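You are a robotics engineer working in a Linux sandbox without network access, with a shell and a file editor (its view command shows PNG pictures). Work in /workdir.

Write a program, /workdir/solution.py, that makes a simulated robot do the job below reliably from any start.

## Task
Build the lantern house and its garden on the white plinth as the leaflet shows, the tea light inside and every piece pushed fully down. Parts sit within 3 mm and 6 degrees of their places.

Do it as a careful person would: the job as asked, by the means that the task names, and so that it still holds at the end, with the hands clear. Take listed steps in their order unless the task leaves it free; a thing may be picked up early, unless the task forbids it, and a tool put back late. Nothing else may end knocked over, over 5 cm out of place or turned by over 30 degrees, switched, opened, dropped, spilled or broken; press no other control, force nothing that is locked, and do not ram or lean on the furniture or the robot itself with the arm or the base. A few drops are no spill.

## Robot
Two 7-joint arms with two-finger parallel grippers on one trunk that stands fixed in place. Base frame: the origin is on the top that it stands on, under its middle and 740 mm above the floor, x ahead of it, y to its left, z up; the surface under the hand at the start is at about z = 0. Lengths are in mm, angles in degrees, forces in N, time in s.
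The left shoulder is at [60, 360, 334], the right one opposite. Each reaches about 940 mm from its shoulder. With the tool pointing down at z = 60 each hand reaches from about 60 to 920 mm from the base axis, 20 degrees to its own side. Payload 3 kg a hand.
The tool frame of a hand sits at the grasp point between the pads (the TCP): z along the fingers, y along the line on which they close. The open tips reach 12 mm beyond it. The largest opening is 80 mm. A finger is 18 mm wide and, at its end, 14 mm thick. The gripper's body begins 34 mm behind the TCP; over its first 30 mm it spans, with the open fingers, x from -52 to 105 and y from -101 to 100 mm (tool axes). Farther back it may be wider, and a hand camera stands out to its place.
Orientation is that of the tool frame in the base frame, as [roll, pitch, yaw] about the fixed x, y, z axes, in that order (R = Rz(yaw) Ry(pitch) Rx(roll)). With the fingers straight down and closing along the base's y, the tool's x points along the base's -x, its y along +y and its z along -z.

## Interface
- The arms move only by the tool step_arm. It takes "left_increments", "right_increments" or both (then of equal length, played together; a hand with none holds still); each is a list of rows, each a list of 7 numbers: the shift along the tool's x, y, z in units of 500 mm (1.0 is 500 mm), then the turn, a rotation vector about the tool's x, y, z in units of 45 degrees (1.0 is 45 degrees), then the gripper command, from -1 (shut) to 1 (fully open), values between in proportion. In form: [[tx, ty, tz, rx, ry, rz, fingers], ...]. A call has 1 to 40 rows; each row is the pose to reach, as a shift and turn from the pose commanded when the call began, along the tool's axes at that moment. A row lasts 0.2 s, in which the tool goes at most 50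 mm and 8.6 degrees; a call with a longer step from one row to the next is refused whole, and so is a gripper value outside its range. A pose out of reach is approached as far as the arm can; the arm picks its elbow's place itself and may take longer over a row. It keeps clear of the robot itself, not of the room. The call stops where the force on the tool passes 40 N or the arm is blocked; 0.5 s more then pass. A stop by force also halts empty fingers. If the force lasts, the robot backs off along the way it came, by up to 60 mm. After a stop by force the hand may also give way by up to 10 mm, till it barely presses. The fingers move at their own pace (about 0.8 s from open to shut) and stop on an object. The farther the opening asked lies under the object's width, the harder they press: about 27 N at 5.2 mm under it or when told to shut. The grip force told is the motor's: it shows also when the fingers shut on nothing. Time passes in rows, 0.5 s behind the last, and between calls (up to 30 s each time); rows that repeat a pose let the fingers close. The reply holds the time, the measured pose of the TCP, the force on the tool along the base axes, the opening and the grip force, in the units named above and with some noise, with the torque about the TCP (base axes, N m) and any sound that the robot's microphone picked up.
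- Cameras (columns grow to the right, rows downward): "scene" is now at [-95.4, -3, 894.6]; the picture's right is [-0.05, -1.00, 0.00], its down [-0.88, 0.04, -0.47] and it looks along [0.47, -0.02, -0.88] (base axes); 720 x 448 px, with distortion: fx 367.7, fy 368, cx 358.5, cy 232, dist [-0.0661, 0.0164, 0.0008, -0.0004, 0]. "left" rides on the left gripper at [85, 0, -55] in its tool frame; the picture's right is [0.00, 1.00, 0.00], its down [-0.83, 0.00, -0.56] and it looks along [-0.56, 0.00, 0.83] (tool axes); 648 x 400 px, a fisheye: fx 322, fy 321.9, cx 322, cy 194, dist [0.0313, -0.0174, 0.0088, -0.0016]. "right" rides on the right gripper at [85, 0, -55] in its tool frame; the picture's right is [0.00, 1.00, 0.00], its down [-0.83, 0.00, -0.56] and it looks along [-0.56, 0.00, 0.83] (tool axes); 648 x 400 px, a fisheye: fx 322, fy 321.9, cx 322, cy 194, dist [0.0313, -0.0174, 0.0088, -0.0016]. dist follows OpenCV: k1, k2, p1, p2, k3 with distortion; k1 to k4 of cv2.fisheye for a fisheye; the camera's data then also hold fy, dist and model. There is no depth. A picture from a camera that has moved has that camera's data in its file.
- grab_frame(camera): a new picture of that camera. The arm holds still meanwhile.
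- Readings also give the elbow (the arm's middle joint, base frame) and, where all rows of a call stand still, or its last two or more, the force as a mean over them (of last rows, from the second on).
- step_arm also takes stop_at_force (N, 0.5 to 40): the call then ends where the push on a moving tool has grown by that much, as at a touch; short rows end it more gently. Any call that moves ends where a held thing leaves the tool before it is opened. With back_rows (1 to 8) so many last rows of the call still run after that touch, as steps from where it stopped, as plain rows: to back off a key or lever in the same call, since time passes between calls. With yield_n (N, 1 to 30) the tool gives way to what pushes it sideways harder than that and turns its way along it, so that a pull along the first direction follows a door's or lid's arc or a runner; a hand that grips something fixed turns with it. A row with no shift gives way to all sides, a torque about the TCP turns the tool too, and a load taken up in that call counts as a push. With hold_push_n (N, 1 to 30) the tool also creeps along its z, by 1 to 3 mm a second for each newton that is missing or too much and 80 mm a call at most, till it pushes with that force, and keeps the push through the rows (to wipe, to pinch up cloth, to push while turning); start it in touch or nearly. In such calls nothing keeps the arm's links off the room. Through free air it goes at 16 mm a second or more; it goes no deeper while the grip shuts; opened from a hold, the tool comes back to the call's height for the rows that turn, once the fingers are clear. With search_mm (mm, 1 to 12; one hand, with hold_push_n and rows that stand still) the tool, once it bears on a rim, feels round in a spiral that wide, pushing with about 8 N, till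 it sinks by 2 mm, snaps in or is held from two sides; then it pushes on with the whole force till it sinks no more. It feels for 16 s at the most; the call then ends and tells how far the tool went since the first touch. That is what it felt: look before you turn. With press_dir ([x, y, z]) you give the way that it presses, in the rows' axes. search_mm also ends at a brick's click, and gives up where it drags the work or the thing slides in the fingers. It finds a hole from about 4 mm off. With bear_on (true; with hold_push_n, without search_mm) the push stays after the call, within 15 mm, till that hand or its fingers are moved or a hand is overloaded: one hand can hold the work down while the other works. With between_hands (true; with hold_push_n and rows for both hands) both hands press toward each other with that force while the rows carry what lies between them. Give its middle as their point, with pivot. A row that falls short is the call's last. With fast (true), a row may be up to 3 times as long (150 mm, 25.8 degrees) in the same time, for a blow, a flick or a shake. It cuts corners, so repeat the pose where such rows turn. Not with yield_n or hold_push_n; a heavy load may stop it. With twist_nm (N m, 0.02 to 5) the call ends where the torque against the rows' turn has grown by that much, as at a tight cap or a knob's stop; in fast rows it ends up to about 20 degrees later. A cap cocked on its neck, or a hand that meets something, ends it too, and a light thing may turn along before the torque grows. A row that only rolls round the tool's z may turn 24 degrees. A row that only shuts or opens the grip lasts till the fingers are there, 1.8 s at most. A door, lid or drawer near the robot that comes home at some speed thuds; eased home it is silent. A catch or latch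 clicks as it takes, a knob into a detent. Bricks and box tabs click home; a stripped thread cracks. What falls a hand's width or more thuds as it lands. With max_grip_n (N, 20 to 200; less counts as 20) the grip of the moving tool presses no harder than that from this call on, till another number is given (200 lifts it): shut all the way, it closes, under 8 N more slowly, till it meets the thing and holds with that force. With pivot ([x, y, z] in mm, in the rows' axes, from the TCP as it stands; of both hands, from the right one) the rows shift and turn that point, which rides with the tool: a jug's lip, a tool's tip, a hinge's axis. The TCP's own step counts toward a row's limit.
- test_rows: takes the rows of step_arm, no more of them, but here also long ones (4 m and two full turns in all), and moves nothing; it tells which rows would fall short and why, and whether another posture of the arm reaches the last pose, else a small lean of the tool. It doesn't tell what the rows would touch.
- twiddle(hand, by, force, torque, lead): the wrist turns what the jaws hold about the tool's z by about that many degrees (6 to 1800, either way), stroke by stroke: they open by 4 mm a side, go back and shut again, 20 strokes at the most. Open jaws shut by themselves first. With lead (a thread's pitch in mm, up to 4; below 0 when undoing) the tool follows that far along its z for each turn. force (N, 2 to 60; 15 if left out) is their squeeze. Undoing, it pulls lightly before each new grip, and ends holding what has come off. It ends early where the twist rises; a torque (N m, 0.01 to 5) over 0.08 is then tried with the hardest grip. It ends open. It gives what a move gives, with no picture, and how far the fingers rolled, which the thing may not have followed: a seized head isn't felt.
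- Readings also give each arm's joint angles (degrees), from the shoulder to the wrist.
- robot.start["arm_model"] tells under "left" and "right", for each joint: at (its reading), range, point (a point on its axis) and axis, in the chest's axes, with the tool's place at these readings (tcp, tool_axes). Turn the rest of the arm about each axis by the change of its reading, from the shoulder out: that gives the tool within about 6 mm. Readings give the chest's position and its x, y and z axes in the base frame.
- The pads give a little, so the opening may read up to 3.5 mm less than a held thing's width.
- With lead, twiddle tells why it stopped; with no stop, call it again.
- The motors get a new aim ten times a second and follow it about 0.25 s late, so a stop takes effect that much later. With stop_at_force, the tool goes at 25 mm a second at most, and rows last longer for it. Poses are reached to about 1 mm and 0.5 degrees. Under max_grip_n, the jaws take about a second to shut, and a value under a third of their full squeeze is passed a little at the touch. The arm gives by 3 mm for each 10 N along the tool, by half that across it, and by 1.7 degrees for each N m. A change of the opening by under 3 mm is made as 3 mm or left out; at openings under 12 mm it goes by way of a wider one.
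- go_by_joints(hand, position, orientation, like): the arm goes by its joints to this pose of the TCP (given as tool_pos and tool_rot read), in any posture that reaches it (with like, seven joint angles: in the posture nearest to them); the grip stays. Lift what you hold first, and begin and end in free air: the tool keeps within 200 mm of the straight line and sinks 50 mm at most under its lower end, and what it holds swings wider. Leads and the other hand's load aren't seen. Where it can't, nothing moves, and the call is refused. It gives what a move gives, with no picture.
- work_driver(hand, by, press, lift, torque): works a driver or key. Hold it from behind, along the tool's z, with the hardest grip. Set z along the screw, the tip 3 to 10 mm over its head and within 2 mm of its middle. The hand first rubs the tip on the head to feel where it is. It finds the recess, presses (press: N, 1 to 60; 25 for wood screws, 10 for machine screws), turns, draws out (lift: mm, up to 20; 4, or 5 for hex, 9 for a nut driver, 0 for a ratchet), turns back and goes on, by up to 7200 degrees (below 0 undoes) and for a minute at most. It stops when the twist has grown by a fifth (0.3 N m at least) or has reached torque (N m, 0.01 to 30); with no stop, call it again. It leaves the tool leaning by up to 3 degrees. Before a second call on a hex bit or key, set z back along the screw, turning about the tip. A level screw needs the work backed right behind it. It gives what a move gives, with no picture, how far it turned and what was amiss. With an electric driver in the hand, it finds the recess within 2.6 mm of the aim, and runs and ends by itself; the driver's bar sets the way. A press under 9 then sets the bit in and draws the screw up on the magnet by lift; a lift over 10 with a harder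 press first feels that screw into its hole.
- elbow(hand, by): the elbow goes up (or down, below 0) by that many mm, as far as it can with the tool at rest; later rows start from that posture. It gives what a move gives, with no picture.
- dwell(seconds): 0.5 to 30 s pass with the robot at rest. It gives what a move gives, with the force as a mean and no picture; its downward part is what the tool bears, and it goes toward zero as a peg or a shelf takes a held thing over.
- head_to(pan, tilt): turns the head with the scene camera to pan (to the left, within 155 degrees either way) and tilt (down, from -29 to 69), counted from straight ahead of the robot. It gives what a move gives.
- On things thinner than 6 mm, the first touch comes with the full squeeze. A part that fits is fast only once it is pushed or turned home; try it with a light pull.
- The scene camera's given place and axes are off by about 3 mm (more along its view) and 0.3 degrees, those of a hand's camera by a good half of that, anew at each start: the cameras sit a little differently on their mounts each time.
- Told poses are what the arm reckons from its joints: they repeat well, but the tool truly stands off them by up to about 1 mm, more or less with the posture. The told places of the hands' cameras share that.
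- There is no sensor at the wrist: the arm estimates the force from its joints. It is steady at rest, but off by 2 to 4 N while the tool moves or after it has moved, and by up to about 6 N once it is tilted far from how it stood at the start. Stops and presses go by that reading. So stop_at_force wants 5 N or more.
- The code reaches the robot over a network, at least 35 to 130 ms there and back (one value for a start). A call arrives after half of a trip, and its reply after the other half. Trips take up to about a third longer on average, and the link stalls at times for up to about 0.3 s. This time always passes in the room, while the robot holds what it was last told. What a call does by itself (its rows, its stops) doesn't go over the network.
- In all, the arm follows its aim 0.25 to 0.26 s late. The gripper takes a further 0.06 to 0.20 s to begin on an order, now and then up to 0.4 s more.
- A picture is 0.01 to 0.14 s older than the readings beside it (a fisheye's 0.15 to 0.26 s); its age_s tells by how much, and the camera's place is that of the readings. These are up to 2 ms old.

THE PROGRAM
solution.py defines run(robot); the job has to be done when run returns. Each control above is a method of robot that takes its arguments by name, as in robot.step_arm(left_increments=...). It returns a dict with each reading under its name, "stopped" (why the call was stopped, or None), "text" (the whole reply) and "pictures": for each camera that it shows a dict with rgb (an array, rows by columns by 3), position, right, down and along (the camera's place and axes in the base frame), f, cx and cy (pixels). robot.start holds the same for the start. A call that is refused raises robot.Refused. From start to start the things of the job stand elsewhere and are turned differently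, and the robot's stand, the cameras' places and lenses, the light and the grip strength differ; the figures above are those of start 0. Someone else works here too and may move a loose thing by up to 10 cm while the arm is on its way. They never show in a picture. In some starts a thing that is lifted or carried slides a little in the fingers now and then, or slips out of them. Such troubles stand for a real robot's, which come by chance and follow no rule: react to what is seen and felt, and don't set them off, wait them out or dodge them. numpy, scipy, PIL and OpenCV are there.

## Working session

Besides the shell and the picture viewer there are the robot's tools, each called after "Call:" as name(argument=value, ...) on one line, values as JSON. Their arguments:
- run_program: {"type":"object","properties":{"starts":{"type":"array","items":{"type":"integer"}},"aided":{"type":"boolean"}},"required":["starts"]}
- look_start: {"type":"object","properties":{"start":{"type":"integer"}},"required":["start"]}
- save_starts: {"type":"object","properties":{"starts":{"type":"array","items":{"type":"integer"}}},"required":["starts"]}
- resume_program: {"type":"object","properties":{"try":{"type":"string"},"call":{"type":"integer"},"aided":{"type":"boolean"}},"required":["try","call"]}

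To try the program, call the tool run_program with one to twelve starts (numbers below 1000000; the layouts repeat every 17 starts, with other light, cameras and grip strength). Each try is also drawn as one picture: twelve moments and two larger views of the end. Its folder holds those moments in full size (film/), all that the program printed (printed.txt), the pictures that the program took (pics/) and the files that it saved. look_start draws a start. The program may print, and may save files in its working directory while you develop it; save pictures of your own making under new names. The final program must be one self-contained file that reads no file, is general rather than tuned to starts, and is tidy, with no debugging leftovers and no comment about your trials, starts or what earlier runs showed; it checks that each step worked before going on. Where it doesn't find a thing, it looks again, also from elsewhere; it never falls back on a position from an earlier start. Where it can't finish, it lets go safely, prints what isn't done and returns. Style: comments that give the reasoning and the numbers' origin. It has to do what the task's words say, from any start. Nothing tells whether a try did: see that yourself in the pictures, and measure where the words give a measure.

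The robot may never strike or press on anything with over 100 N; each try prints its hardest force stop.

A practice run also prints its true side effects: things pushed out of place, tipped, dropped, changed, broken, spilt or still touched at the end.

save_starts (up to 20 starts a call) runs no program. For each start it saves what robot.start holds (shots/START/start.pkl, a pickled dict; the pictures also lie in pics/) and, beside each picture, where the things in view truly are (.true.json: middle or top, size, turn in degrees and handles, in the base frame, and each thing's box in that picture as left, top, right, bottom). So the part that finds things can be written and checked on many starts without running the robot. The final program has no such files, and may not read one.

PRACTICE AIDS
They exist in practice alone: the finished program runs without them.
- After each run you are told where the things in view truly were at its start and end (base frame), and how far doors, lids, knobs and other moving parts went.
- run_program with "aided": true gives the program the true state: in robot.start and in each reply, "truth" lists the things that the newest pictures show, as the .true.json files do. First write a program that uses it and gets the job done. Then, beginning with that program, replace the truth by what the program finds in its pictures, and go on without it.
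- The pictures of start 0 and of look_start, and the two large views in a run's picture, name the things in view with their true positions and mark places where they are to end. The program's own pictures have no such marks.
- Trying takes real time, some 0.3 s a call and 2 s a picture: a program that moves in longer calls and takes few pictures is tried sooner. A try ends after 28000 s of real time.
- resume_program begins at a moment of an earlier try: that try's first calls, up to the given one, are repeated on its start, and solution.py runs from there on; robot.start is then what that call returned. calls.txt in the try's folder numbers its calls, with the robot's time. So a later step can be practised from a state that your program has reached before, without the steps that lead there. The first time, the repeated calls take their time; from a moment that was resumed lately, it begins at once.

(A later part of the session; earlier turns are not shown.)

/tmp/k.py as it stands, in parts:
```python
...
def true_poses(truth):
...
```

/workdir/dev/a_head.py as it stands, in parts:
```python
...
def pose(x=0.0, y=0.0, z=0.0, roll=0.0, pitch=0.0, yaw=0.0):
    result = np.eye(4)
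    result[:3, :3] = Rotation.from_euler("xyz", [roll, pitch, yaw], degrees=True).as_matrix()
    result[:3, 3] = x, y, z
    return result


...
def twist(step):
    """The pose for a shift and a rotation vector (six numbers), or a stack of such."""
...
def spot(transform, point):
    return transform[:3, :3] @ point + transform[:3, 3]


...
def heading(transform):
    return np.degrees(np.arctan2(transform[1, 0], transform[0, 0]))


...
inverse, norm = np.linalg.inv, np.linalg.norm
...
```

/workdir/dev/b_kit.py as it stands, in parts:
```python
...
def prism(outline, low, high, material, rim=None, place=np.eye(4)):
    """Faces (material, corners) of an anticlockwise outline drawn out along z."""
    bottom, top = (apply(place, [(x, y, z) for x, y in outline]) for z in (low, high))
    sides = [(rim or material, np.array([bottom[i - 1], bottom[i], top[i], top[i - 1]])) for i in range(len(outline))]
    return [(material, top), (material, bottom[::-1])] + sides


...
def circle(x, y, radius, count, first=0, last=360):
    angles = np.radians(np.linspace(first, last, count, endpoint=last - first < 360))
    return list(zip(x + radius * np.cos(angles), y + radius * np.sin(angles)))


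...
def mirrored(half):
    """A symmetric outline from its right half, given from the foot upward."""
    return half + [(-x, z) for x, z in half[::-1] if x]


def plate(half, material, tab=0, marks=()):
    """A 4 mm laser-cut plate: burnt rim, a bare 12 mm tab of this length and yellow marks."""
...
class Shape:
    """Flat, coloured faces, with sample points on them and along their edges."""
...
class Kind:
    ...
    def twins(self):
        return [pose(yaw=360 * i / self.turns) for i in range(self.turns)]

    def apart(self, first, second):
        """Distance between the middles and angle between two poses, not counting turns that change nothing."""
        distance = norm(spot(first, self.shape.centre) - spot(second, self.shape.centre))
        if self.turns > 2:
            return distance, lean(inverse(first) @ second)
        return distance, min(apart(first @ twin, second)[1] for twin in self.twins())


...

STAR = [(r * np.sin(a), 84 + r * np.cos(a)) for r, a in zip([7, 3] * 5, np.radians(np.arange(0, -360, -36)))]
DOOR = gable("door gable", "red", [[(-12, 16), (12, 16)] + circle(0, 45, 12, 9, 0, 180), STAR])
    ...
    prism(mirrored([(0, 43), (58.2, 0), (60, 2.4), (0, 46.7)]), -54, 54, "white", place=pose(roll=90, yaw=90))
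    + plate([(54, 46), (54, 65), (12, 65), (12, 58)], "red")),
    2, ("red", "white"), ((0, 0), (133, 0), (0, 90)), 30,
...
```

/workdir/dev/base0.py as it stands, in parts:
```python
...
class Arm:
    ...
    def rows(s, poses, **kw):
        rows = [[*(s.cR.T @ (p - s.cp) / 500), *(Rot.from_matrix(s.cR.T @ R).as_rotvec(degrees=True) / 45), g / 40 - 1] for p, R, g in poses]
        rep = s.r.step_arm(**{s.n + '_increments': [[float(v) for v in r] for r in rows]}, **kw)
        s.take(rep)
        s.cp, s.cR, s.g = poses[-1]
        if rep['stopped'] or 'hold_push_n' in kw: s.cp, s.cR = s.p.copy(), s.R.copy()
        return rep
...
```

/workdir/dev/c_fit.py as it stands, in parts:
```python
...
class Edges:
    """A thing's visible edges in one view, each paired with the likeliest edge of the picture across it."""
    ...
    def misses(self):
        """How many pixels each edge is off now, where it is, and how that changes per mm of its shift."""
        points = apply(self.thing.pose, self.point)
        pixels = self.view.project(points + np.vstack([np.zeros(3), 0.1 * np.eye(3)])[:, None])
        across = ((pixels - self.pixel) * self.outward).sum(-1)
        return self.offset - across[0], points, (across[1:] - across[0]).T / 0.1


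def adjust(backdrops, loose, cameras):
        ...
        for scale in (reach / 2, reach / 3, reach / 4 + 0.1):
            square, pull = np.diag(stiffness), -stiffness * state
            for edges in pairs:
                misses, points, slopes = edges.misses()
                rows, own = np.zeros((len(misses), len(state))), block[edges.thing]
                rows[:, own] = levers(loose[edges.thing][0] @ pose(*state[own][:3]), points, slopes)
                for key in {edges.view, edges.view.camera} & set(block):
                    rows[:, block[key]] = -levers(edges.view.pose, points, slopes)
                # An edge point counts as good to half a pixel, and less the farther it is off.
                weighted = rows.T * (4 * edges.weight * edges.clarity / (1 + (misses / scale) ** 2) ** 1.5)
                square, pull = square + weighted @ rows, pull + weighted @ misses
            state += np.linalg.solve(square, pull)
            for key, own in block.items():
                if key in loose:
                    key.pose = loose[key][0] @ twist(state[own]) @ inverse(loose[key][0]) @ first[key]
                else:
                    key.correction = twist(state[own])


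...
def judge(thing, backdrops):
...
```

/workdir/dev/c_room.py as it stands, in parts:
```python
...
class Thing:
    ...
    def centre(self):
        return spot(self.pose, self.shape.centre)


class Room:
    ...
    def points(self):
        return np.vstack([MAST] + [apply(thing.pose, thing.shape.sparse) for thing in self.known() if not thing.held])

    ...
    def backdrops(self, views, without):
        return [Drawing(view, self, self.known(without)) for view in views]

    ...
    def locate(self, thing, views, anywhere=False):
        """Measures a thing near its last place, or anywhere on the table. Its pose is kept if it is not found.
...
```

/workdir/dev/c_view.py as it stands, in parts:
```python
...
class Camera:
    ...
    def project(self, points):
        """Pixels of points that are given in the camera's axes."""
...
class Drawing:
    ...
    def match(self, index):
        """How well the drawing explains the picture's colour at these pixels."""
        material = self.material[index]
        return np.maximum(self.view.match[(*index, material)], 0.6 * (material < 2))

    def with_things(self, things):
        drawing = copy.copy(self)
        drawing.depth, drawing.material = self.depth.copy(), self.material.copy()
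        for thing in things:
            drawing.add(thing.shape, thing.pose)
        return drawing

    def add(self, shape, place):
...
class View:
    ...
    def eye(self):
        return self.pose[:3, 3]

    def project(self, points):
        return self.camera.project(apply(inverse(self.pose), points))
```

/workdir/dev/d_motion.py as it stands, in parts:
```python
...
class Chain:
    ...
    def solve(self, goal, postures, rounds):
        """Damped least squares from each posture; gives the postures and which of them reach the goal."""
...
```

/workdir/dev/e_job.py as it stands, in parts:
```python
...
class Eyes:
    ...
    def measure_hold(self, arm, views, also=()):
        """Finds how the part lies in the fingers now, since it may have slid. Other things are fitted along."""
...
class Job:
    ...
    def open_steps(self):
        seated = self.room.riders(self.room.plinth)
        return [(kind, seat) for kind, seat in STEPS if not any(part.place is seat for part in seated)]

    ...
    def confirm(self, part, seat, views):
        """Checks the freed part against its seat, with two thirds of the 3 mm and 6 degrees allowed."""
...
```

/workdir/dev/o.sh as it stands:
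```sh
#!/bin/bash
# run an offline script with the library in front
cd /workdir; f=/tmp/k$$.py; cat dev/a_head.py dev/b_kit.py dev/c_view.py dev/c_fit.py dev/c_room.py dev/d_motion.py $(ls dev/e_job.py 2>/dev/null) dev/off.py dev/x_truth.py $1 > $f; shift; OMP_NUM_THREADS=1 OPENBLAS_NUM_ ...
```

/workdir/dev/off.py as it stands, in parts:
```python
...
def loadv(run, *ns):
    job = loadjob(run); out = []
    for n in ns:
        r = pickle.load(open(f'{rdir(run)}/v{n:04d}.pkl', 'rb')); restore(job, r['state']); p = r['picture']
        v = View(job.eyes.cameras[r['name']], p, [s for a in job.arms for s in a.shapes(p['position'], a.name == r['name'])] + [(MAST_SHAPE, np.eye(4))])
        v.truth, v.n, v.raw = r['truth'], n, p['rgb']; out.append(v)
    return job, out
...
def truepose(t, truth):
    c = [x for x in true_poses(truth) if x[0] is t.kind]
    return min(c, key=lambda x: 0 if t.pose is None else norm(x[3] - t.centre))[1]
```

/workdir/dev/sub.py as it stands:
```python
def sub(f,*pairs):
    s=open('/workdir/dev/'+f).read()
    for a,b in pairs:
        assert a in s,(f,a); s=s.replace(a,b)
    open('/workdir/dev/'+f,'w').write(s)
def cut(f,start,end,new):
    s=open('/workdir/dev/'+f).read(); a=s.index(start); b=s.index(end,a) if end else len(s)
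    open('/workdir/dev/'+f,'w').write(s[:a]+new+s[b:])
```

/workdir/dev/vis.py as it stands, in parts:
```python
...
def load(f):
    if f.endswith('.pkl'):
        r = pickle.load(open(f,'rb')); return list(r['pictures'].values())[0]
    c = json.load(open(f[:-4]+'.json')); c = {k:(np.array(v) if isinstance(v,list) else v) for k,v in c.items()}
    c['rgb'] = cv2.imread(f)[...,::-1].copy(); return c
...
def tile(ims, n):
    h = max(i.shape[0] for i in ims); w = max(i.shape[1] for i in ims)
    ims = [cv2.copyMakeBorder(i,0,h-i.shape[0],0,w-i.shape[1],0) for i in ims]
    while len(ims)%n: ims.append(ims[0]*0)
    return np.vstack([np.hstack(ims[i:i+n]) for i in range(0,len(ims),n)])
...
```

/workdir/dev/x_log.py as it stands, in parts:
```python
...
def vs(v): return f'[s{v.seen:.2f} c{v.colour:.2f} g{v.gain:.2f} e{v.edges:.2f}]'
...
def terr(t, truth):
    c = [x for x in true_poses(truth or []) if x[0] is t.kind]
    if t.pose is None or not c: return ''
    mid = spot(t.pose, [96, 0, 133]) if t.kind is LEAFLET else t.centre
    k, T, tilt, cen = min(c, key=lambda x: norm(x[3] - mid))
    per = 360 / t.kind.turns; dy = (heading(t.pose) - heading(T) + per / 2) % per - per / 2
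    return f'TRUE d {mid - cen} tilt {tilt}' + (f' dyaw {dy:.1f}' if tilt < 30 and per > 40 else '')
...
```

View /tmp/a.png

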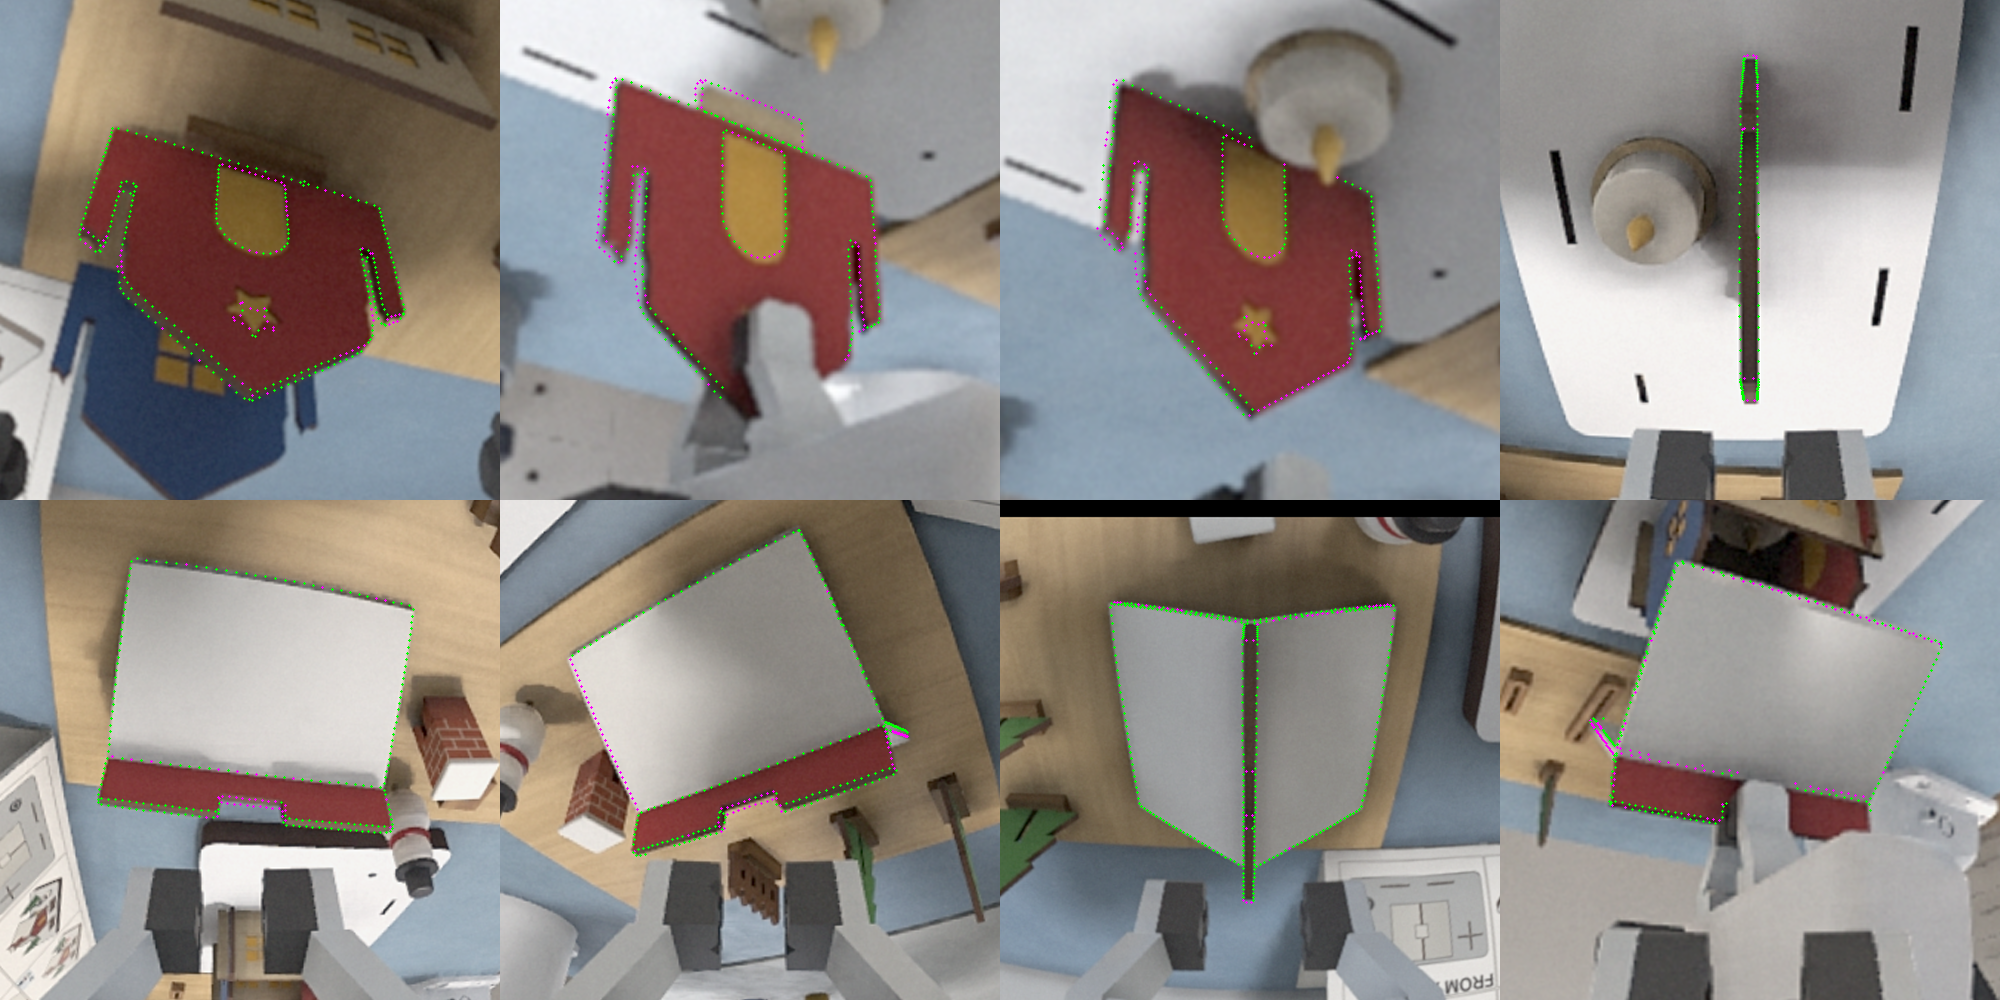

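```bash
cd /workdir; cut -c1-190 runs/017_start8/log.txt | tail -n +151 | grep -v "^      #\|stopped in row" | head -60; echo ======; cut -c1-190 runs/017_start0/log.txt | grep -v "^      #\|stopped in row\|board" | head -75
```

```text
Trying again, as the roof does not go in.
== #402 roof t=646.8 cpu=70
    #403 go_by_joints ['heard: thud', 'stopped (left hand): the held thing left the tool; the commanded pose is now the measured one']
Trying again, as the left arm did not arrive (stopped (left hand): the held thing left the tool; the commanded pose is now the measured one).
== #403 roof t=649.0 cpu=70
  locate* roof [407] True [s0.84 c0.87 g0.67 e0.90] [384.5 590.7  34.3] yaw 92 lean 1 TRUE d [1.5 0.7 1.3] tilt 0 dyaw -0.3 [6.2 4.6 4.6] 0.7s
  locate* roof [410, 413] True [s0.98 c0.91 g0.85 e0.72] [384.1 590.8  33.4] yaw -88 lean 1 TRUE d [1.1 0.8 0.4] tilt 0 dyaw -0.2 [6.  5.8 5.6] 1.3s
  plan 2.6 ('left', 4, 24, 0, 2) 0.2s
  locate roof [410, 413, 418] True [s0.97 c0.96 g0.88 e0.77] [383.6 591.4  35.4] yaw -88 lean 0 TRUE d [0.6 1.4 2.4] tilt 0 dyaw -0.3 [6.2] 0.1s
  #421 take w 2.7 [s0.94 c0.99 g0.89 e0.90]
  hold roof [430, 431] [s0.80 c0.97 g0.68 e0.69] [-0.8 -0.7  0.1  0.1 -0.3 -0.1] w 2.7 TRUE d [ 0.4 -0.3  2.7] tilt 0 dyaw 0.3
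  hold roof [440, 441] [s0.80 c0.96 g0.67 e0.67] [ 0.3  0.1  0.2 -0.  -0.5  0. ] w 2.7 TRUE d [ 1.1 -0.3  2.5] tilt 0 dyaw 0.3
  hold roof [450, 451] [s0.81 c0.95 g0.63 e0.72] [ 0.1  0.  -0.3 -0.  -0.4 -0. ] w 2.7 TRUE d [1.2 0.5 2.9] tilt 0 dyaw -0.2
Trying again, as the roof does not go in.
== #458 roof t=729.2 cpu=76
  hold roof [467, 468] [s0.83 c0.96 g0.66 e0.71] [ 0.   1.4 -0.3 -0.1 -0.3  0. ] w 2.7 TRUE d [ 0.  -0.1  2.7] tilt 0 dyaw 0.5
  hold roof [477, 478] [s0.78 c0.96 g0.67 e0.69] [-0.1  0.  -0.2  0.  -0.1 -0. ] w 2.7 TRUE d [0.3 0.8 3.2] tilt 0 dyaw 0.4
  hold roof [487, 488] [s0.81 c0.97 g0.67 e0.69] [ 0.2  0.1  0.1 -0.1 -0.3  0. ] w 2.7 TRUE d [ 0.5 -0.1  2.7] tilt 0 dyaw 0.4
Trying again, as the roof does not go in.
== #495 roof t=785.0 cpu=80
  hold roof [504, 505] [s0.79 c0.96 g0.60 e0.75] [-0.2 -0.1 -0.2  0.1 -0.2 -0. ] w 2.7 TRUE d [-0.4  0.4  3.3] tilt 0 dyaw 0.3
  hold roof [514, 515] [s0.79 c0.95 g0.62 e0.75] [-0.2 -0.3  0.2 -0.1  0.   0. ] w 2.7 TRUE d [ 0.5 -0.1  2.6] tilt 0 dyaw 0.3
  hold roof [524, 525] [s0.80 c0.96 g0.64 e0.74] [ 0.1  0.4 -0.   0.3 -0.1 -0.1] w 2.7 TRUE d [-0.  -0.1  2.8] tilt 0 dyaw 0.3
Trying again, as the roof does not go in.
== #532 roof t=839.6 cpu=83
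    #537 go_by_joints ['stopped (left hand): the held thing left the tool; the commanded pose is now the measured one']
Trying again, as the left arm did not arrive (stopped (left hand): the held thing left the tool; the commanded pose is now the measured one).
== #537 roof t=849.7 cpu=83
  locate* roof [540] True [s0.76 c0.96 g0.68 e0.60] [403.8  37.9  76.5] yaw 176 lean 100 TRUE d [ 29.8   3.9 -26.5] tilt 0 dyaw -8.1 [4.8 4.4 4.3] 0.8s
  locate* roof [543, 546] False [s0.77 c0.85 g0.46 e0.11] [403.8  37.9  76.5] yaw 176 lean 100 TRUE d [ 29.8   3.9 -26.5] tilt 0 dyaw -8.1 [2.1 2.  1.8] 2.1s
Trying again, as the roof is not where it was.
== #546 roof t=863.2 cpu=87
  locate* roof [549] False [s0.75 c0.96 g0.64 e0.55] lost  [4.6 4.4 2.9] 0.8s
  locate* roof [549, 552, 555] True [s0.27 c0.96 g0.55 e0.59] [  36.1 -336.8   26.7] yaw 10 lean 136 TRUE d [-337.9 -370.8  -76.3] tilt 0 dyaw 6.2 [4.1 3.5 2.4] 2.4s
  aim right False 3.2s
  aim right False 3.2s
  aim left False 0.1s
  aim left False 0.1s
Stopped, as the roof is not where it was. Not done: roof, chimney, dark fir half, dark fir half, pale fir half, pale fir half, picket fence, picket fence, snowman.
======
  locate* plinth [7] True [s0.97 c0.89 g0.78 e0.97] [408.3  42.8  11. ] yaw -88 lean 0 TRUE d [-0.7  2.8  0. ] tilt 0 dyaw 0.5 [7.4 6.2 4.3] 0.9s
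  locate* leaflet [7] True [s1.00 c0.92 g0.41 e0.74] [616.2  48.9 129.4] yaw 1 lean 0  [5.8 2.6 2.3] 0.6s
  calib [array([ 0.2, -0.2,  0.7,  0.7,  0.7,  2.9]), array([ 0.8, -1.3,  2.4,  0.1,  0.6,  0.4]), array([-0.5, -0.1, -0.8, -2.4,  1.2, -0.2])] TRUE d [1.  1.1 0.3] tilt 0 dyaw 0.1
  locate* roof [31] True [s0.92 c0.85 g0.68 e0.78] [ 430.2 -199.3   43.1] yaw -40 lean 1 TRUE d [1.2 0.7 2.1] tilt 0 dyaw 0.4 [5.8 4.3 2.9] 0.9s
  locate* snowman [31] True [s0.46 c0.56 g0.24 e0.84] [ 320.7 -136.3   42.4] yaw -1 lean 7 TRUE d [3.7 0.7 0.4] tilt 0 [4.  3.  2.5] 1.3s
  locate* chimney [31] True [s0.58 c0.74 g0.45 e0.80] [ 315.7 -251.2   32.1] yaw -174 lean 6 TRUE d [1.7 0.8 2.1] tilt 0 dyaw 84.4 [4.6 4.6 4.5] 0.8s
  locate* tea light [31] True [s0.80 c0.81 g0.67 e0.75] [175.2 248.5  21. ] yaw 53 lean 6 TRUE d [ 0.2 -0.5  2. ] tilt 0 [5.4 4.2 3.8] 1.0s
== #31 tea light t=54.0 cpu=12
  locate* tea light [36, 39] True [s0.92 c0.83 g0.65 e0.89] [174.8 248.9  18.5] yaw 3 lean 1 TRUE d [-0.2 -0.1 -0.5] tilt 0 [6.  5.9 3.1] 1.6s
  plan 8.9 ('right', 9, 29, 15, 2) 8.9s
  locate tea light [36, 39, 46] False [s0.93 c0.57 g0.12 e0.47] [174.8 248.9  18.5] yaw 3 lean 1 TRUE d [-43.2  57.9  -0.5] tilt 0 [2.4 2.4] 0.4s
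Trying again, as the tea light has moved.
== #46 tea light t=98.0 cpu=30
  locate* tea light [50] True [s0.82 c0.79 g0.61 e0.78] [218.3 190.9  19.8] yaw -30 lean 3 TRUE d [ 0.3 -0.1  0.8] tilt 0 [5.3 4.8 4.5] 1.0s
  locate* tea light [53, 56] True [s0.92 c0.84 g0.70 e0.93] [218.2 191.8  18.1] yaw -15 lean 1 TRUE d [ 0.2  0.8 -0.9] tilt 0 [6.3 6.3 2.3] 1.4s
  plan 2.2 ('right', 38, 58, 0, 3) 1.9s
  locate tea light [53, 56, 63] True [s0.94 c0.85 g0.69 e0.89] [219.1 192.5  18.7] yaw 5 lean 0 TRUE d [ 1.1  1.5 -0.3] tilt 0 [6.] 0.2s
  #66 take w 36.0 [s0.92 c0.87 g0.68 e0.86]
  hold tea light [74, 75] [s0.93 c0.86 g0.17 e0.66] [ 0.5  1.1 -0.5 -0.2  1.  -0. ] w 36.0 TRUE d [1.1 1.5 1. ] tilt 0
  confirm tea light [85, 86] [s0.90 c0.89 g0.20 e0.84] [-0.8  0.4 -0.  -0.4 -0.2 -2.8] TRUE d [0.2 0.2 0.7] tilt 0
== #87 door gable t=177.2 cpu=42
  locate door gable [93] True [s0.91 c0.88 g0.84 e0.75] [439.8 295.   62.8] yaw 90 lean 0 TRUE d [-0.2 -0.   0.8] tilt 0 dyaw -0.1 [6.] 0.1s
  plan 1.2 ('right', 4, 24, 0, 3) 0.3s
  locate door gable [93, 100] True [s0.91 c0.89 g0.82 e0.76] [440.5 296.2  63.2] yaw 90 lean 0 TRUE d [0.5 1.2 1.2] tilt 0 dyaw 0.0 [5.3] 0.1s
  #103 take w 3.6 [s0.50 c0.95 g0.52 e0.77]
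  hold door gable [110, 111] [s0.84 c0.82 g0.72 e0.84] [-0.3  0.4 -0.1  0.1  0.1  0.2] w 3.6 TRUE d [0.6 1.4 1.1] tilt 0 dyaw -0.7
  confirm door gable [121, 122] [s0.88 c0.79 g0.71 e0.81] [-0.5  0.1  0.2  0.1  0.2 -0.1] TRUE d [0.  1.6 0.5] tilt 0 dyaw 0.1
== #123 window gable t=234.9 cpu=45
  locate window gable [130] True [s0.91 c0.83 g0.76 e0.82] [505.  295.6  62.6] yaw 90 lean 1 TRUE d [-0.   0.6  0.6] tilt 0 dyaw -0.0 [6.2] 0.1s
  plan 1.4 ('left', 4, 24, 0, 3) 0.2s
  locate window gable [130, 135] True [s0.92 c0.86 g0.78 e0.80] [505.3 295.8  63.4] yaw 90 lean 0 TRUE d [0.3 0.8 1.4] tilt 0 dyaw -0.1 [5.5] 0.1s
  #138 take w 3.6 [s0.50 c0.98 g0.69 e0.65]
  hold window gable [147, 148] [s0.85 c0.84 g0.41 e0.86] [-0.6  0.7  1.1  0.1  0.2  0.1] w 3.6 TRUE d [-0.   0.1  0.1] tilt 0 dyaw 0.0
  confirm window gable [158, 159] [s0.88 c0.82 g0.59 e0.81] [ 0.1  0.1  0.3 -0.   0.3  0.4] TRUE d [0.7 0.5 0.2] tilt 0 dyaw -0.9
== #160 side wall t=288.3 cpu=48
  locate side wall [167] True [s0.88 c0.88 g0.17 e0.90] [310.6 294.9  36.9] yaw 90 lean 1 TRUE d [ 0.6 -0.1  0.9] tilt 0 dyaw 0.4 [5.] 0.1s
  plan 1.3 ('right', 4, 24, 0, 2) 0.3s
  locate side wall [167, 174] True [s0.89 c0.86 g0.14 e0.86] [310.3 295.5  37.8] yaw 90 lean 1 TRUE d [0.3 0.5 1.8] tilt 0 dyaw 0.1 [4.7] 0.1s
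  #177 take w 3.4 [s0.76 c0.87 g0.19 e0.79]
  hold side wall [185, 186] [s0.80 c0.95 g0.49 e0.87] [ 0.1  0.8  0.8  0.2 -0.3  0. ] w 3.4 TRUE d [0.5 0.8 0.6] tilt 0 dyaw 0.3
  confirm side wall [196, 197] [s0.78 c0.66 g0.57 e0.77] [-0.1  0.4  0.   0.1  0.   0.2] TRUE d [1.  1.2 0.7] tilt 0 dyaw 0.1
== #198 side wall t=351.9 cpu=52
  locate side wall [205] True [s0.90 c0.95 g0.22 e0.91] [375.8 295.2  37.5] yaw 90 lean 1 TRUE d [0.8 0.2 1.5] tilt 0 dyaw 0.2 [5.3] 0.0s
  plan 1.3 ('right', 4, 24, 0, 2) 0.2s
  locate side wall [205, 212] True [s0.91 c0.95 g0.21 e0.87] [375.1 295.4  37.7] yaw 90 lean 1 TRUE d [0.1 0.4 1.7] tilt 0 dyaw 0.1 [4.9] 0.1s
  #215 take w 3.4 [s0.77 c0.88 g0.15 e0.74]
  hold side wall [222, 223] [s0.81 c0.93 g0.55 e0.90] [0.3 1.4 1.  0.1 0.1 0. ] w 3.4 TRUE d [0.9 1.7 1. ] tilt 0 dyaw 0.1
  confirm side wall [233, 234] [s0.84 c0.90 g0.78 e0.83] [ 0.5  0.  -0.1 -0.  -0.2  0.4] TRUE d [0.8 1.5 0.5] tilt 0 dyaw 0.1
== #235 roof t=413.6 cpu=54
  locate* roof [242, 245] True [s0.98 c0.92 g0.85 e0.70] [ 430.2 -198.4   42.1] yaw 140 lean 1 TRUE d [1.2 1.6 1.1] tilt 0 dyaw 0.1 [5.8 5.7 5.6] 1.8s
  plan 1.1 ('left', 4, 24, 0, 2) 0.2s
  locate roof [242, 245, 253] True [s0.98 c0.93 g0.86 e0.75] [ 428.9 -199.5   44. ] yaw 140 lean 0 TRUE d [-0.1  0.5  3. ] tilt 0 dyaw 0.2 [6. 6.] 0.4s
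  #256 take w 2.9 [s0.98 c0.99 g0.95 e0.89]
  hold roof [264, 265] [s0.79 c0.94 g0.56 e0.67] [ 0.   0.6  0.1 -0.  -0.2  0. ] w 2.9 TRUE d [-0.6  0.3  3.5] tilt 0 dyaw 0.3
  hold roof [274, 275] [s0.80 c0.96 g0.57 e0.68] [ 0.  -0.  -0.6 -0.   0.1  0. ] w 2.9 TRUE d [-0.2  0.3  3.4] tilt 0 dyaw -0.3
    #280 step_arm ['the left tool went since the first touch: [-1.2, -1.7, -0.1]']
  hold roof [285, 286] [s0.83 c0.97 g0.57 e0.67] [-0.2 -0.2 -0.3 -0.4 -0.1  0.1] w 2.9 TRUE d [0.2 0.7 3.5] tilt 1 dyaw 0.4
Trying again, as the roof does not go in.
== #293 roof t=520.5 cpu=62
  hold roof [302, 303] [s0.81 c0.95 g0.54 e0.69] [ 0.2  0.  -0.4  0.5  0.2 -0.1] w 2.9 TRUE d [-0.3  0.1  3.4] tilt 1 dyaw -0.2
  hold roof [312, 313] [s0.80 c0.96 g0.56 e0.67] [ 0.2  0.2  0.1 -0.2  0.   0. ] w 2.9 TRUE d [-1.   0.5  3.7] tilt 0 dyaw 0.2
  hold roof [322, 323] [s0.79 c0.96 g0.56 e0.67] [-0.1 -0.1  0.1  0.3 -0.1  0. ] w 2.9 TRUE d [-0.2  0.7  2.7] tilt 0 dyaw 0.2
    #328 step_arm ['the left tool went since the first touch: [1.2, -0.4, -0.4]']
Trying again, as the roof does not go in.
== #331 roof t=594.2 cpu=65
  hold roof [340, 341] [s0.79 c0.95 g0.57 e0.67] [-0.1  0.2 -0.6 -0.1  0.1 -0.1] w 2.9 TRUE d [-0.5  0.2  3.5] tilt 1 dyaw 0.2
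    #346 step_arm ['the left tool went since the first touch: [2.5, 0.1, -0.3]']
  hold roof [351, 352] [s0.83 c0.96 g0.56 e0.68] [-0.2 -0.2 -0.3  0.1  0.   0.1] w 2.9 TRUE d [-0.8  0.6  2.8] tilt 0 dyaw -0.5
    #357 step_arm ['the left tool went since the first touch: [0.8, 0.7, 0.0]']
  hold roof [362, 363] [s0.80 c0.96 g0.56 e0.68] [ 0.1  0.3 -0.2  0.1 -0.1 -0.1] w 2.9 TRUE d [-1.   0.2  3.5] tilt 0 dyaw -0.1
    #368 step_arm ['the left tool went since the first touch: [-2.1, -0.9, 0.1]']
Trying again, as the roof does not go in.
== #369 roof t=698.3 cpu=68
    #374 go_by_joints ['stopped (left hand): the held thing left the tool; the commanded pose is now the measured one']
Trying again, as the left arm did not arrive (stopped (left hand): the held thing left the tool; the commanded pose is now the measured one).
```

```bash
cd /workdir; cat > dev/t_replay.py <<'EOF'
import re, collections
def rel(job, t, truth):
    """error of the part less that of the plinth at the same place"""
    T = truepose(t, truth); e = t.centre - spot(T, t.shape.centre)
    return e
stats = collections.defaultdict(list); verbose = '-v' in sys.argv
only = [a[2:] for a in sys.argv[1:] if a.startswith('--')]
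for run in [r for a in sys.argv[1:] if a[0] != '-' for r in sorted(glob.glob('/workdir/runs/' + a))]:
    seen = collections.Counter()
    for line in open(run + '/log.txt'):
        m = re.match(r'  (locate\*?|hold|confirm) ([a-z ]+) \[([\d, ]+)\]', line)
        if not m or m[2] in ('plinth', 'leaflet') or 'board' in m[2]: continue
        if only and not any(o in m[1] + ' ' + m[2] for o in only): continue
        what, name, ns = m[1], m[2], eval('[' + m[3] + ']')
        seen[what, name] += 1
        if seen[what, name] > 2 or (what == 'locate*' and not only): continue
        job, V = loadv(run, *ns); room = job.room; truth = V[-1].truth
        cands = [t for t in room.parts if t.name == name and t.base is not room.plinth]
        try:
            if what == 'hold':
                arm = [a for a in job.arms if a.load is not None][0]; t = arm.load
                room.locate(room.plinth, V); job.eyes.measure_hold(arm, V, [room.plinth]); vd = job.eyes.verdict
            elif what == 'confirm':
                kind, seat = job.open_steps()[0]; t = min(cands, key=lambda t: norm(t.centre - (room.plinth.pose @ seat)[:3, 3]))
                try: job.confirm(t, seat, V)
                except Trouble: pass
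                vd = job.last[0]
            else:
                at = re.search(r'\] \[([-\d. ]+)\] yaw', line)
                t = cands[0] if len(cands) == 1 or not at else min(cands, key=lambda t: 999 if t.pose is None else norm(t.centre - np.array(at[1].split(), float)))
                room.locate(t, V, what == 'locate*'); vd = room.results[0][1]
        except Trouble as e: print(run[-12:], what, name, ns, e); continue
        if t.pose is None: print(run[-12:], what, name, ns, 'lost', vs(vd)); continue
        c = [x for x in true_poses(truth) if x[0] is t.kind]
        if not c: continue
        e = t.centre - min(c, key=lambda x: norm(x[3] - t.centre))[3]
        if what == 'confirm': e = t.centre - spot(room.plinth.pose @ seat, t.shape.centre)
        e = e @ pose(yaw=heading(t.pose))[:3, :3]
        if verbose: print(run[-12:], what, name, ns, vs(vd), e, terr(t, truth))
        if norm(e) < 15: stats[what, name].append([*e, vd.edges])
for k, v in sorted(stats.items()):
    v = np.array(v); print(f'{k[0]:8}{k[1]:15} n{len(v):3} rms', np.sqrt((v[:, :3] ** 2).mean(0)), f'z {v[:,2].mean():.2f} max {np.abs(v[:,:3]).max(0)} e {v[:,3].mean():.2f} min {v[:,3].min():.2f}')
EOF
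dev/o.sh dev/t_replay.py '017_start[08]' > /tmp/r0.txt &
cat > /tmp/e.py <<'EOF'
from sub import *
sub('c_fit.py',('''                # An edge point counts as good to half a pixel, and less the farther it is off.
                weighted = rows.T * (4 * edges.weight * edges.clarity / (1 + (misses / scale) ** 2) ** 1.5)
''','''                # An edge point counts as good to half a pixel, and less the farther it is off.
                weight = 4 * edges.weight * edges.clarity / (1 + (misses / scale) ** 2) ** 1.5
                # Neighbours err alike, so all of them together are no better than some 80 points.
                weight /= 1 + weight.sum() / 320
                # Blur swells or shrinks a whole outline by about 0.4 pixels; that says nothing of its distance.
                weighted = (rows - weight @ rows / (weight.sum() + 0.4 ** -2)).T * weight
'''))
sub('b_kit.py',('84 + r * np.cos(a)','82 + r * np.cos(a)'),('(12, 65), (12, 58)]','(12, 65), (12, 59)]'))
EOF
sleep 1; PYTHONPATH=dev python3 /tmp/e.py; dev/o.sh dev/t_replay.py '017_start[08]'; wait; cat /tmp/r0.txt
```

```text
confirm door gable      n  3 rms [0. 0. 0.] z 0.00 max [0. 0. 0.] e 0.75 min 0.72
confirm side wall       n  4 rms [0. 0. 0.] z 0.00 max [0. 0. 0.] e 0.77 min 0.67
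confirm tea light       n  2 rms [0. 0. 0.] z 0.00 max [0. 0. 0.] e 0.87 min 0.84
confirm window gable    n  2 rms [0. 0. 0.] z 0.00 max [0. 0. 0.] e 0.84 min 0.81
hold    door gable      n  3 rms [2.01 0.47 0.63] z 0.44 max [2.14 0.65 0.86] e 0.75 min 0.72
hold    roof            n  4 rms [0.36 0.41 3.26] z 3.25 max [0.62 0.63 3.52] e 0.67 min 0.64
hold    side wall       n  4 rms [0.66 1.06 0.64] z 0.61 max [1.05 1.72 0.92] e 0.90 min 0.87
hold    tea light       n  2 rms [0.99 0.54 1.13] z 1.10 max [1.22 0.71 1.35] e 0.65 min 0.61
hold    window gable    n  2 rms [0.17 0.82 0.06] z -0.02 max [0.23 1.16 0.08] e 0.84 min 0.83
locate  door gable      n  4 rms [0.96 0.68 1.  ] z 0.99 max [1.27 1.24 1.19] e 0.76 min 0.75
locate  roof            n  3 rms [0.63 0.46 2.05] z 2.03 max [1.05 0.67 2.25] e 0.78 min 0.77
locate  side wall       n  4 rms [1.06 0.53 1.18] z 1.12 max [1.55 0.73 1.53] e 0.84 min 0.78
locate  tea light       n  2 rms [0.62 1.16 0.16] z 0.05 max [0.88 1.29 0.2 ] e 0.88 min 0.87
locate  window gable    n  4 rms [0.58 0.85 1.12] z 1.08 max [0.7  1.28 1.38] e 0.80 min 0.77
confirm door gable      n  3 rms [1.51 0.13 1.09] z 0.88 max [1.96 0.21 1.49] e 0.69 min 0.61
confirm side wall       n  4 rms [0. 0. 0.] z 0.00 max [0. 0. 0.] e 0.77 min 0.67
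confirm tea light       n  2 rms [0. 0. 0.] z 0.00 max [0. 0. 0.] e 0.87 min 0.84
confirm window gable    n  2 rms [0. 0. 0.] z 0.00 max [0. 0. 0.] e 0.83 min 0.81
hold    door gable      n  3 rms [1.77 0.47 0.77] z 0.59 max [1.96 0.59 1.09] e 0.77 min 0.72
hold    roof            n  4 rms [0.35 0.42 3.27] z 3.26 max [0.61 0.64 3.53] e 0.67 min 0.65
hold    side wall       n  4 rms [0.63 1.06 0.74] z 0.72 max [0.96 1.73 1.02] e 0.90 min 0.87
hold    tea light       n  2 rms [1.14 0.78 0.85] z 0.82 max [1.45 1.1  1.05] e 0.68 min 0.66
hold    window gable    n  2 rms [0.22 0.83 0.1 ] z 0.10 max [0.29 1.17 0.13] e 0.84 min 0.83
locate  door gable      n  4 rms [0.99 0.64 1.1 ] z 1.08 max [1.18 1.15 1.27] e 0.75 min 0.75
locate  roof            n  3 rms [0.81 0.43 2.62] z 2.60 max [1.33 0.64 3.  ] e 0.78 min 0.75
locate  side wall       n  4 rms [0.88 0.65 1.56] z 1.53 max [1.52 0.76 1.78] e 0.85 min 0.79
locate  tea light       n  2 rms [0.91 1.25 0.43] z -0.41 max [1.23 1.44 0.54] e 0.89 min 0.88
locate  window gable    n  4 rms [0.66 0.85 1.26] z 1.22 max [0.76 1.32 1.42] e 0.80 min 0.77
```

```bash
cd /workdir; cat >> dev/off.py <<'EOF'
import re
def samples(name, runs, whats=('locate', 'hold', 'confirm'), per=8):
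    out = []
    for run in [r for a in runs for r in sorted(glob.glob('/workdir/runs/' + a))]:
        ns = []
        for line in open(run + '/log.txt'):
            m = re.match(r'  (locate|hold|confirm) ([a-z ]+) \[([\d, ]+)\]', line)
            if m and m[2] == name and m[1] in whats and 'False' not in line: ns += [n for n in eval('[' + m[3] + ']') if n not in ns]
        for n in ns[:per]:
            job, (v,) = loadv(run, n); room = job.room
            if not v.camera.fisheye: continue
            c = [t for t in room.parts if t.name == name and t.base is not room.plinth and t.pose is not None]
            if not c: continue
            t = min(c, key=lambda t: norm(v.project(t.centre[None])[0] - v.camera.middle) - 300 * t.held)
            tr = [x for x in true_poses(v.truth) if x[0] is t.kind and norm(x[3] - t.centre) < 10 and x[2] < 2]
            if not tr: continue
            u = Thing(t.kind); u.pose = min((tr[0][1] @ w for w in t.kind.twins()), key=lambda p: apart(p, t.pose)[1])
            v.camera = copy.copy(v.camera)
            out.append((u, room.backdrops([v], [t])[0], run[-12:], n))
    return out
def fit_shape(make, p, data, rounds=(3, 2, 1.5, 1.5)):
    names = list(p); x = np.array([p[k] for k in names], float)
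    first = [u.pose for u, *_ in data]; st = [np.zeros(6) for _ in data]
    prior = np.diag(np.array([.6, .6, .6, .4, .4, .5]) ** -2.)
    for reach in rounds:
        S = make(**dict(zip(names, x))); tree = cKDTree(S.edge_point); D = []
        for i in range(len(x)):
            for h in (1e-3, -1e-3):
                E = make(**dict(zip(names, x + h * np.eye(len(x))[i]))).edge_point
                if E.shape == S.edge_point.shape and np.abs(E - S.edge_point).max() < .1: break
            D.append((E - S.edge_point) / h)
        D = np.array(D); H, g, keep = np.eye(len(x)) * .5, np.zeros(len(x)), []
        for (u, b, *_), s in zip(data, st):
            u.shape = S; e = Edges(u, b.with_things([u]), reach); m, P, sl = e.misses()
            w = 4 * e.weight * e.clarity / (1 + (m / (reach / 2.5)) ** 2) ** 1.5; w /= 1 + w.sum() / 320
            c = u.centre; A = np.c_[sl, np.radians(np.cross(P - c, sl))]
            B = ((D[:, tree.query(e.point)[1]] @ u.pose[:3, :3].T) * sl).sum(-1).T
            AA, AB, Am = (A.T * w) @ A + prior, (A.T * w) @ B, (A.T * w) @ m - prior @ s
            H += (B.T * w) @ B - AB.T @ np.linalg.solve(AA, AB); g += (B.T * w) @ m - AB.T @ np.linalg.solve(AA, Am); keep.append((AA, AB, Am))
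        d = np.linalg.solve(H, g); x += d
        for (u, *_), s, f, (AA, AB, Am) in zip(data, st, first, keep):
            s += np.linalg.solve(AA, Am - AB @ d); C = pose(*spot(f, S.centre)); u.pose = C @ twist(s) @ inverse(C) @ f
    print(len(data), 'views;', ', '.join(f'{k} {p[k]}->{v:.2f}({s:.2f})' for k, v, s in zip(names, x, np.sqrt(np.diag(inverse(H))))))
    print('  mean offs', np.mean(st, 0), 'rms', np.std(st, 0), 'edges', np.mean([judge(u, [b]).edges for u, b, *_ in data]).round(3))
def show(data, size=400, n=4, file='/tmp/a.png'):
    ims = []
    for u, b, *r in data:
        v = b.view; c = v.project(u.centre[None])[0]; k = size / 2 / (u.shape.radius * v.camera.focal[0] / norm(u.centre - v.eye) * 1.1)
        M = np.array([[k, 0, size / 2 - k * c[0]], [0, k, size / 2 - k * c[1]]])
        im = cv2.warpAffine(np.clip(255 * (v.rgb / 255) ** 0.7, 0, 255).astype(np.uint8)[..., ::-1], M, (size, size), flags=cv2.INTER_CUBIC)
        e = Edges(u, b.with_things([u]), 2)
        for q, o, cl in zip(e.pixel, e.offset, e.clarity): cv2.circle(im, tuple(np.int32((M @ [*q, 1]).round()).tolist()), 1, (0, 255, 0) if cl > .5 and abs(o) < 1 else (255, 0, 255), -1)
        cv2.putText(im, ' '.join(map(str, r)), (4, 14), 0, .45, (0, 255, 255), 1); ims.append(im)
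    cv2.imwrite(file, tile(ims, n))
EOF
cat > /tmp/a.py <<'EOF'
def roof(w,h,top,L,under,ridge,notch,nw,RL):
    return Shape(prism(mirrored([(0, under), (w-1.8, h-2.4), (w, h), (0, top)]), -L, L, "white", place=pose(roll=90, yaw=90))
    + plate([(RL, top-1.4), (RL, ridge), (nw, ridge), (nw, notch)], "red"))
data=samples('roof',['017_start[08]'],per=10)
fit_shape(roof,dict(w=60.01,h=2.41,top=46.7,L=54.01,under=43,ridge=65.01,notch=59,nw=12.01,RL=54.01),data)
show(data[:12])
EOF
dev/o.sh /tmp/a.py
```

```text
20 views; w 60.01->60.97(0.06), h 2.41->3.21(0.18), top 46.7->48.51(0.17), L 54.01->54.36(0.06), under 43->46.49(0.17), ridge 65.01->65.67(0.15), notch 59->58.40(0.22), nw 12.01->11.83(0.09), RL 54.01->54.16(0.08)
  mean offs [ 0.03  0.13 -0.    0.1  -0.08  0.1 ] rms [0.67 0.53 0.59 0.31 0.38 0.28] edges 0.74
```

View /tmp/a.png

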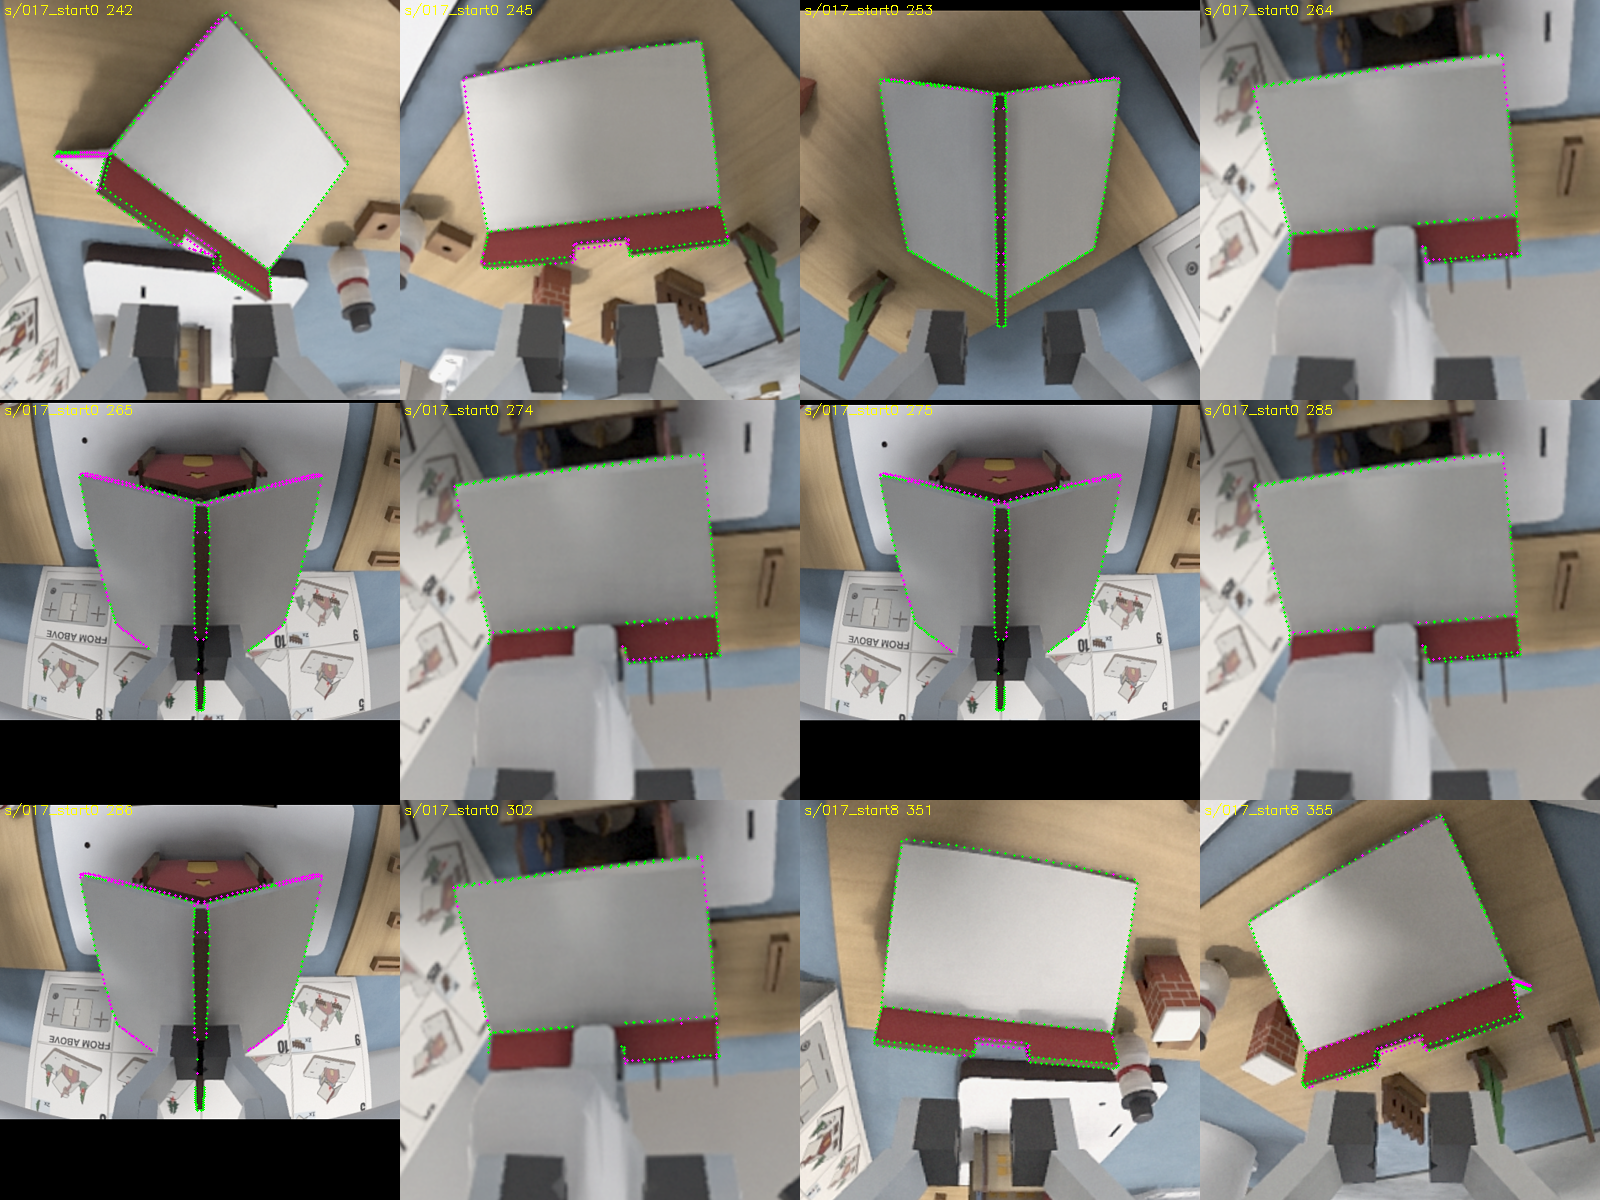

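```bash
cd /workdir; python3 -c "
import json,glob
seen=set()
for f in glob.glob('shots/8/pics/*.true.json'):
    d=json.load(open(f))
    for t in (d if isinstance(d,list) else d.get('things',d)):
        if t['name'] not in seen: seen.add(t['name']); print({k:v for k,v in t.items() if k!='box'})
"
```

```text
{'name': 'house plinth', 'centre': [352.0, 33.0, 11.0], 'size': [280.0, 170.0, 22.0], 'yaw': -86.0, 'tilt': 0, 'foot_top_z': [0.0, 22.0]}
{'name': 'battery tea light', 'centre': [274.0, 258.0, 27.0], 'size': [38.0, 38.0, 38.0], 'yaw': 88.0, 'tilt': 0, 'foot_top_z': [8.0, 46.0]}
{'name': 'door gable', 'centre': [440.0, 295.0, 62.0], 'size': [100.0, 4.0, 108.0], 'yaw': -90.0, 'tilt': 0, 'foot_top_z': [8.0, 116.0]}
{'name': 'window gable', 'centre': [505.0, 295.0, 62.0], 'size': [100.0, 4.0, 108.0], 'yaw': -90.0, 'tilt': 0, 'foot_top_z': [8.0, 116.0]}
{'name': 'side wall', 'centre': [310.0, 295.0, 36.0], 'size': [92.0, 4.0, 56.0], 'yaw': -90.0, 'tilt': 0, 'foot_top_z': [8.0, 64.0]}
{'name': 'dark fir half', 'centre': [375.0, 425.0, 47.0], 'size': [56.0, 4.0, 78.0], 'yaw': -90.0, 'tilt': 0, 'foot_top_z': [8.0, 86.0]}
{'name': 'pale fir half', 'centre': [440.0, -335.0, 48.0], 'size': [56.0, 4.0, 80.0], 'yaw': -90.0, 'tilt': 0, 'foot_top_z': [8.0, 88.0]}
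{'name': 'picket fence', 'centre': [310.0, -335.0, 28.0], 'size': [58.0, 4.0, 40.0], 'yaw': -90.0, 'tilt': 0, 'foot_top_z': [8.0, 48.0]}
{'name': 'house roof', 'centre': [440.0, -210.0, 41.0], 'size': [120.0, 108.0, 65.0], 'yaw': -90.0, 'tilt': 0, 'foot_top_z': [8.0, 73.0]}
{'name': 'brick chimney', 'centre': [347.0, -217.0, 30.0], 'size': [25.0, 25.0, 44.0], 'yaw': 100.0, 'tilt': 0, 'foot_top_z': [8.0, 52.0]}
{'name': 'wooden snowman', 'centre': [346.0, -161.0, 42.0], 'size': [26.0, 26.0, 68.0], 'yaw': 158.0, 'tilt': 0, 'foot_top_z': [8.0, 76.0]}
{'name': 'house leaflet', 'centre': [630.0, 45.0, 133.0], 'size': [420.0, 193.0, 265.0], 'yaw': -90.0, 'tilt': 0, 'foot_top_z': [0.0, 265.0]}
```

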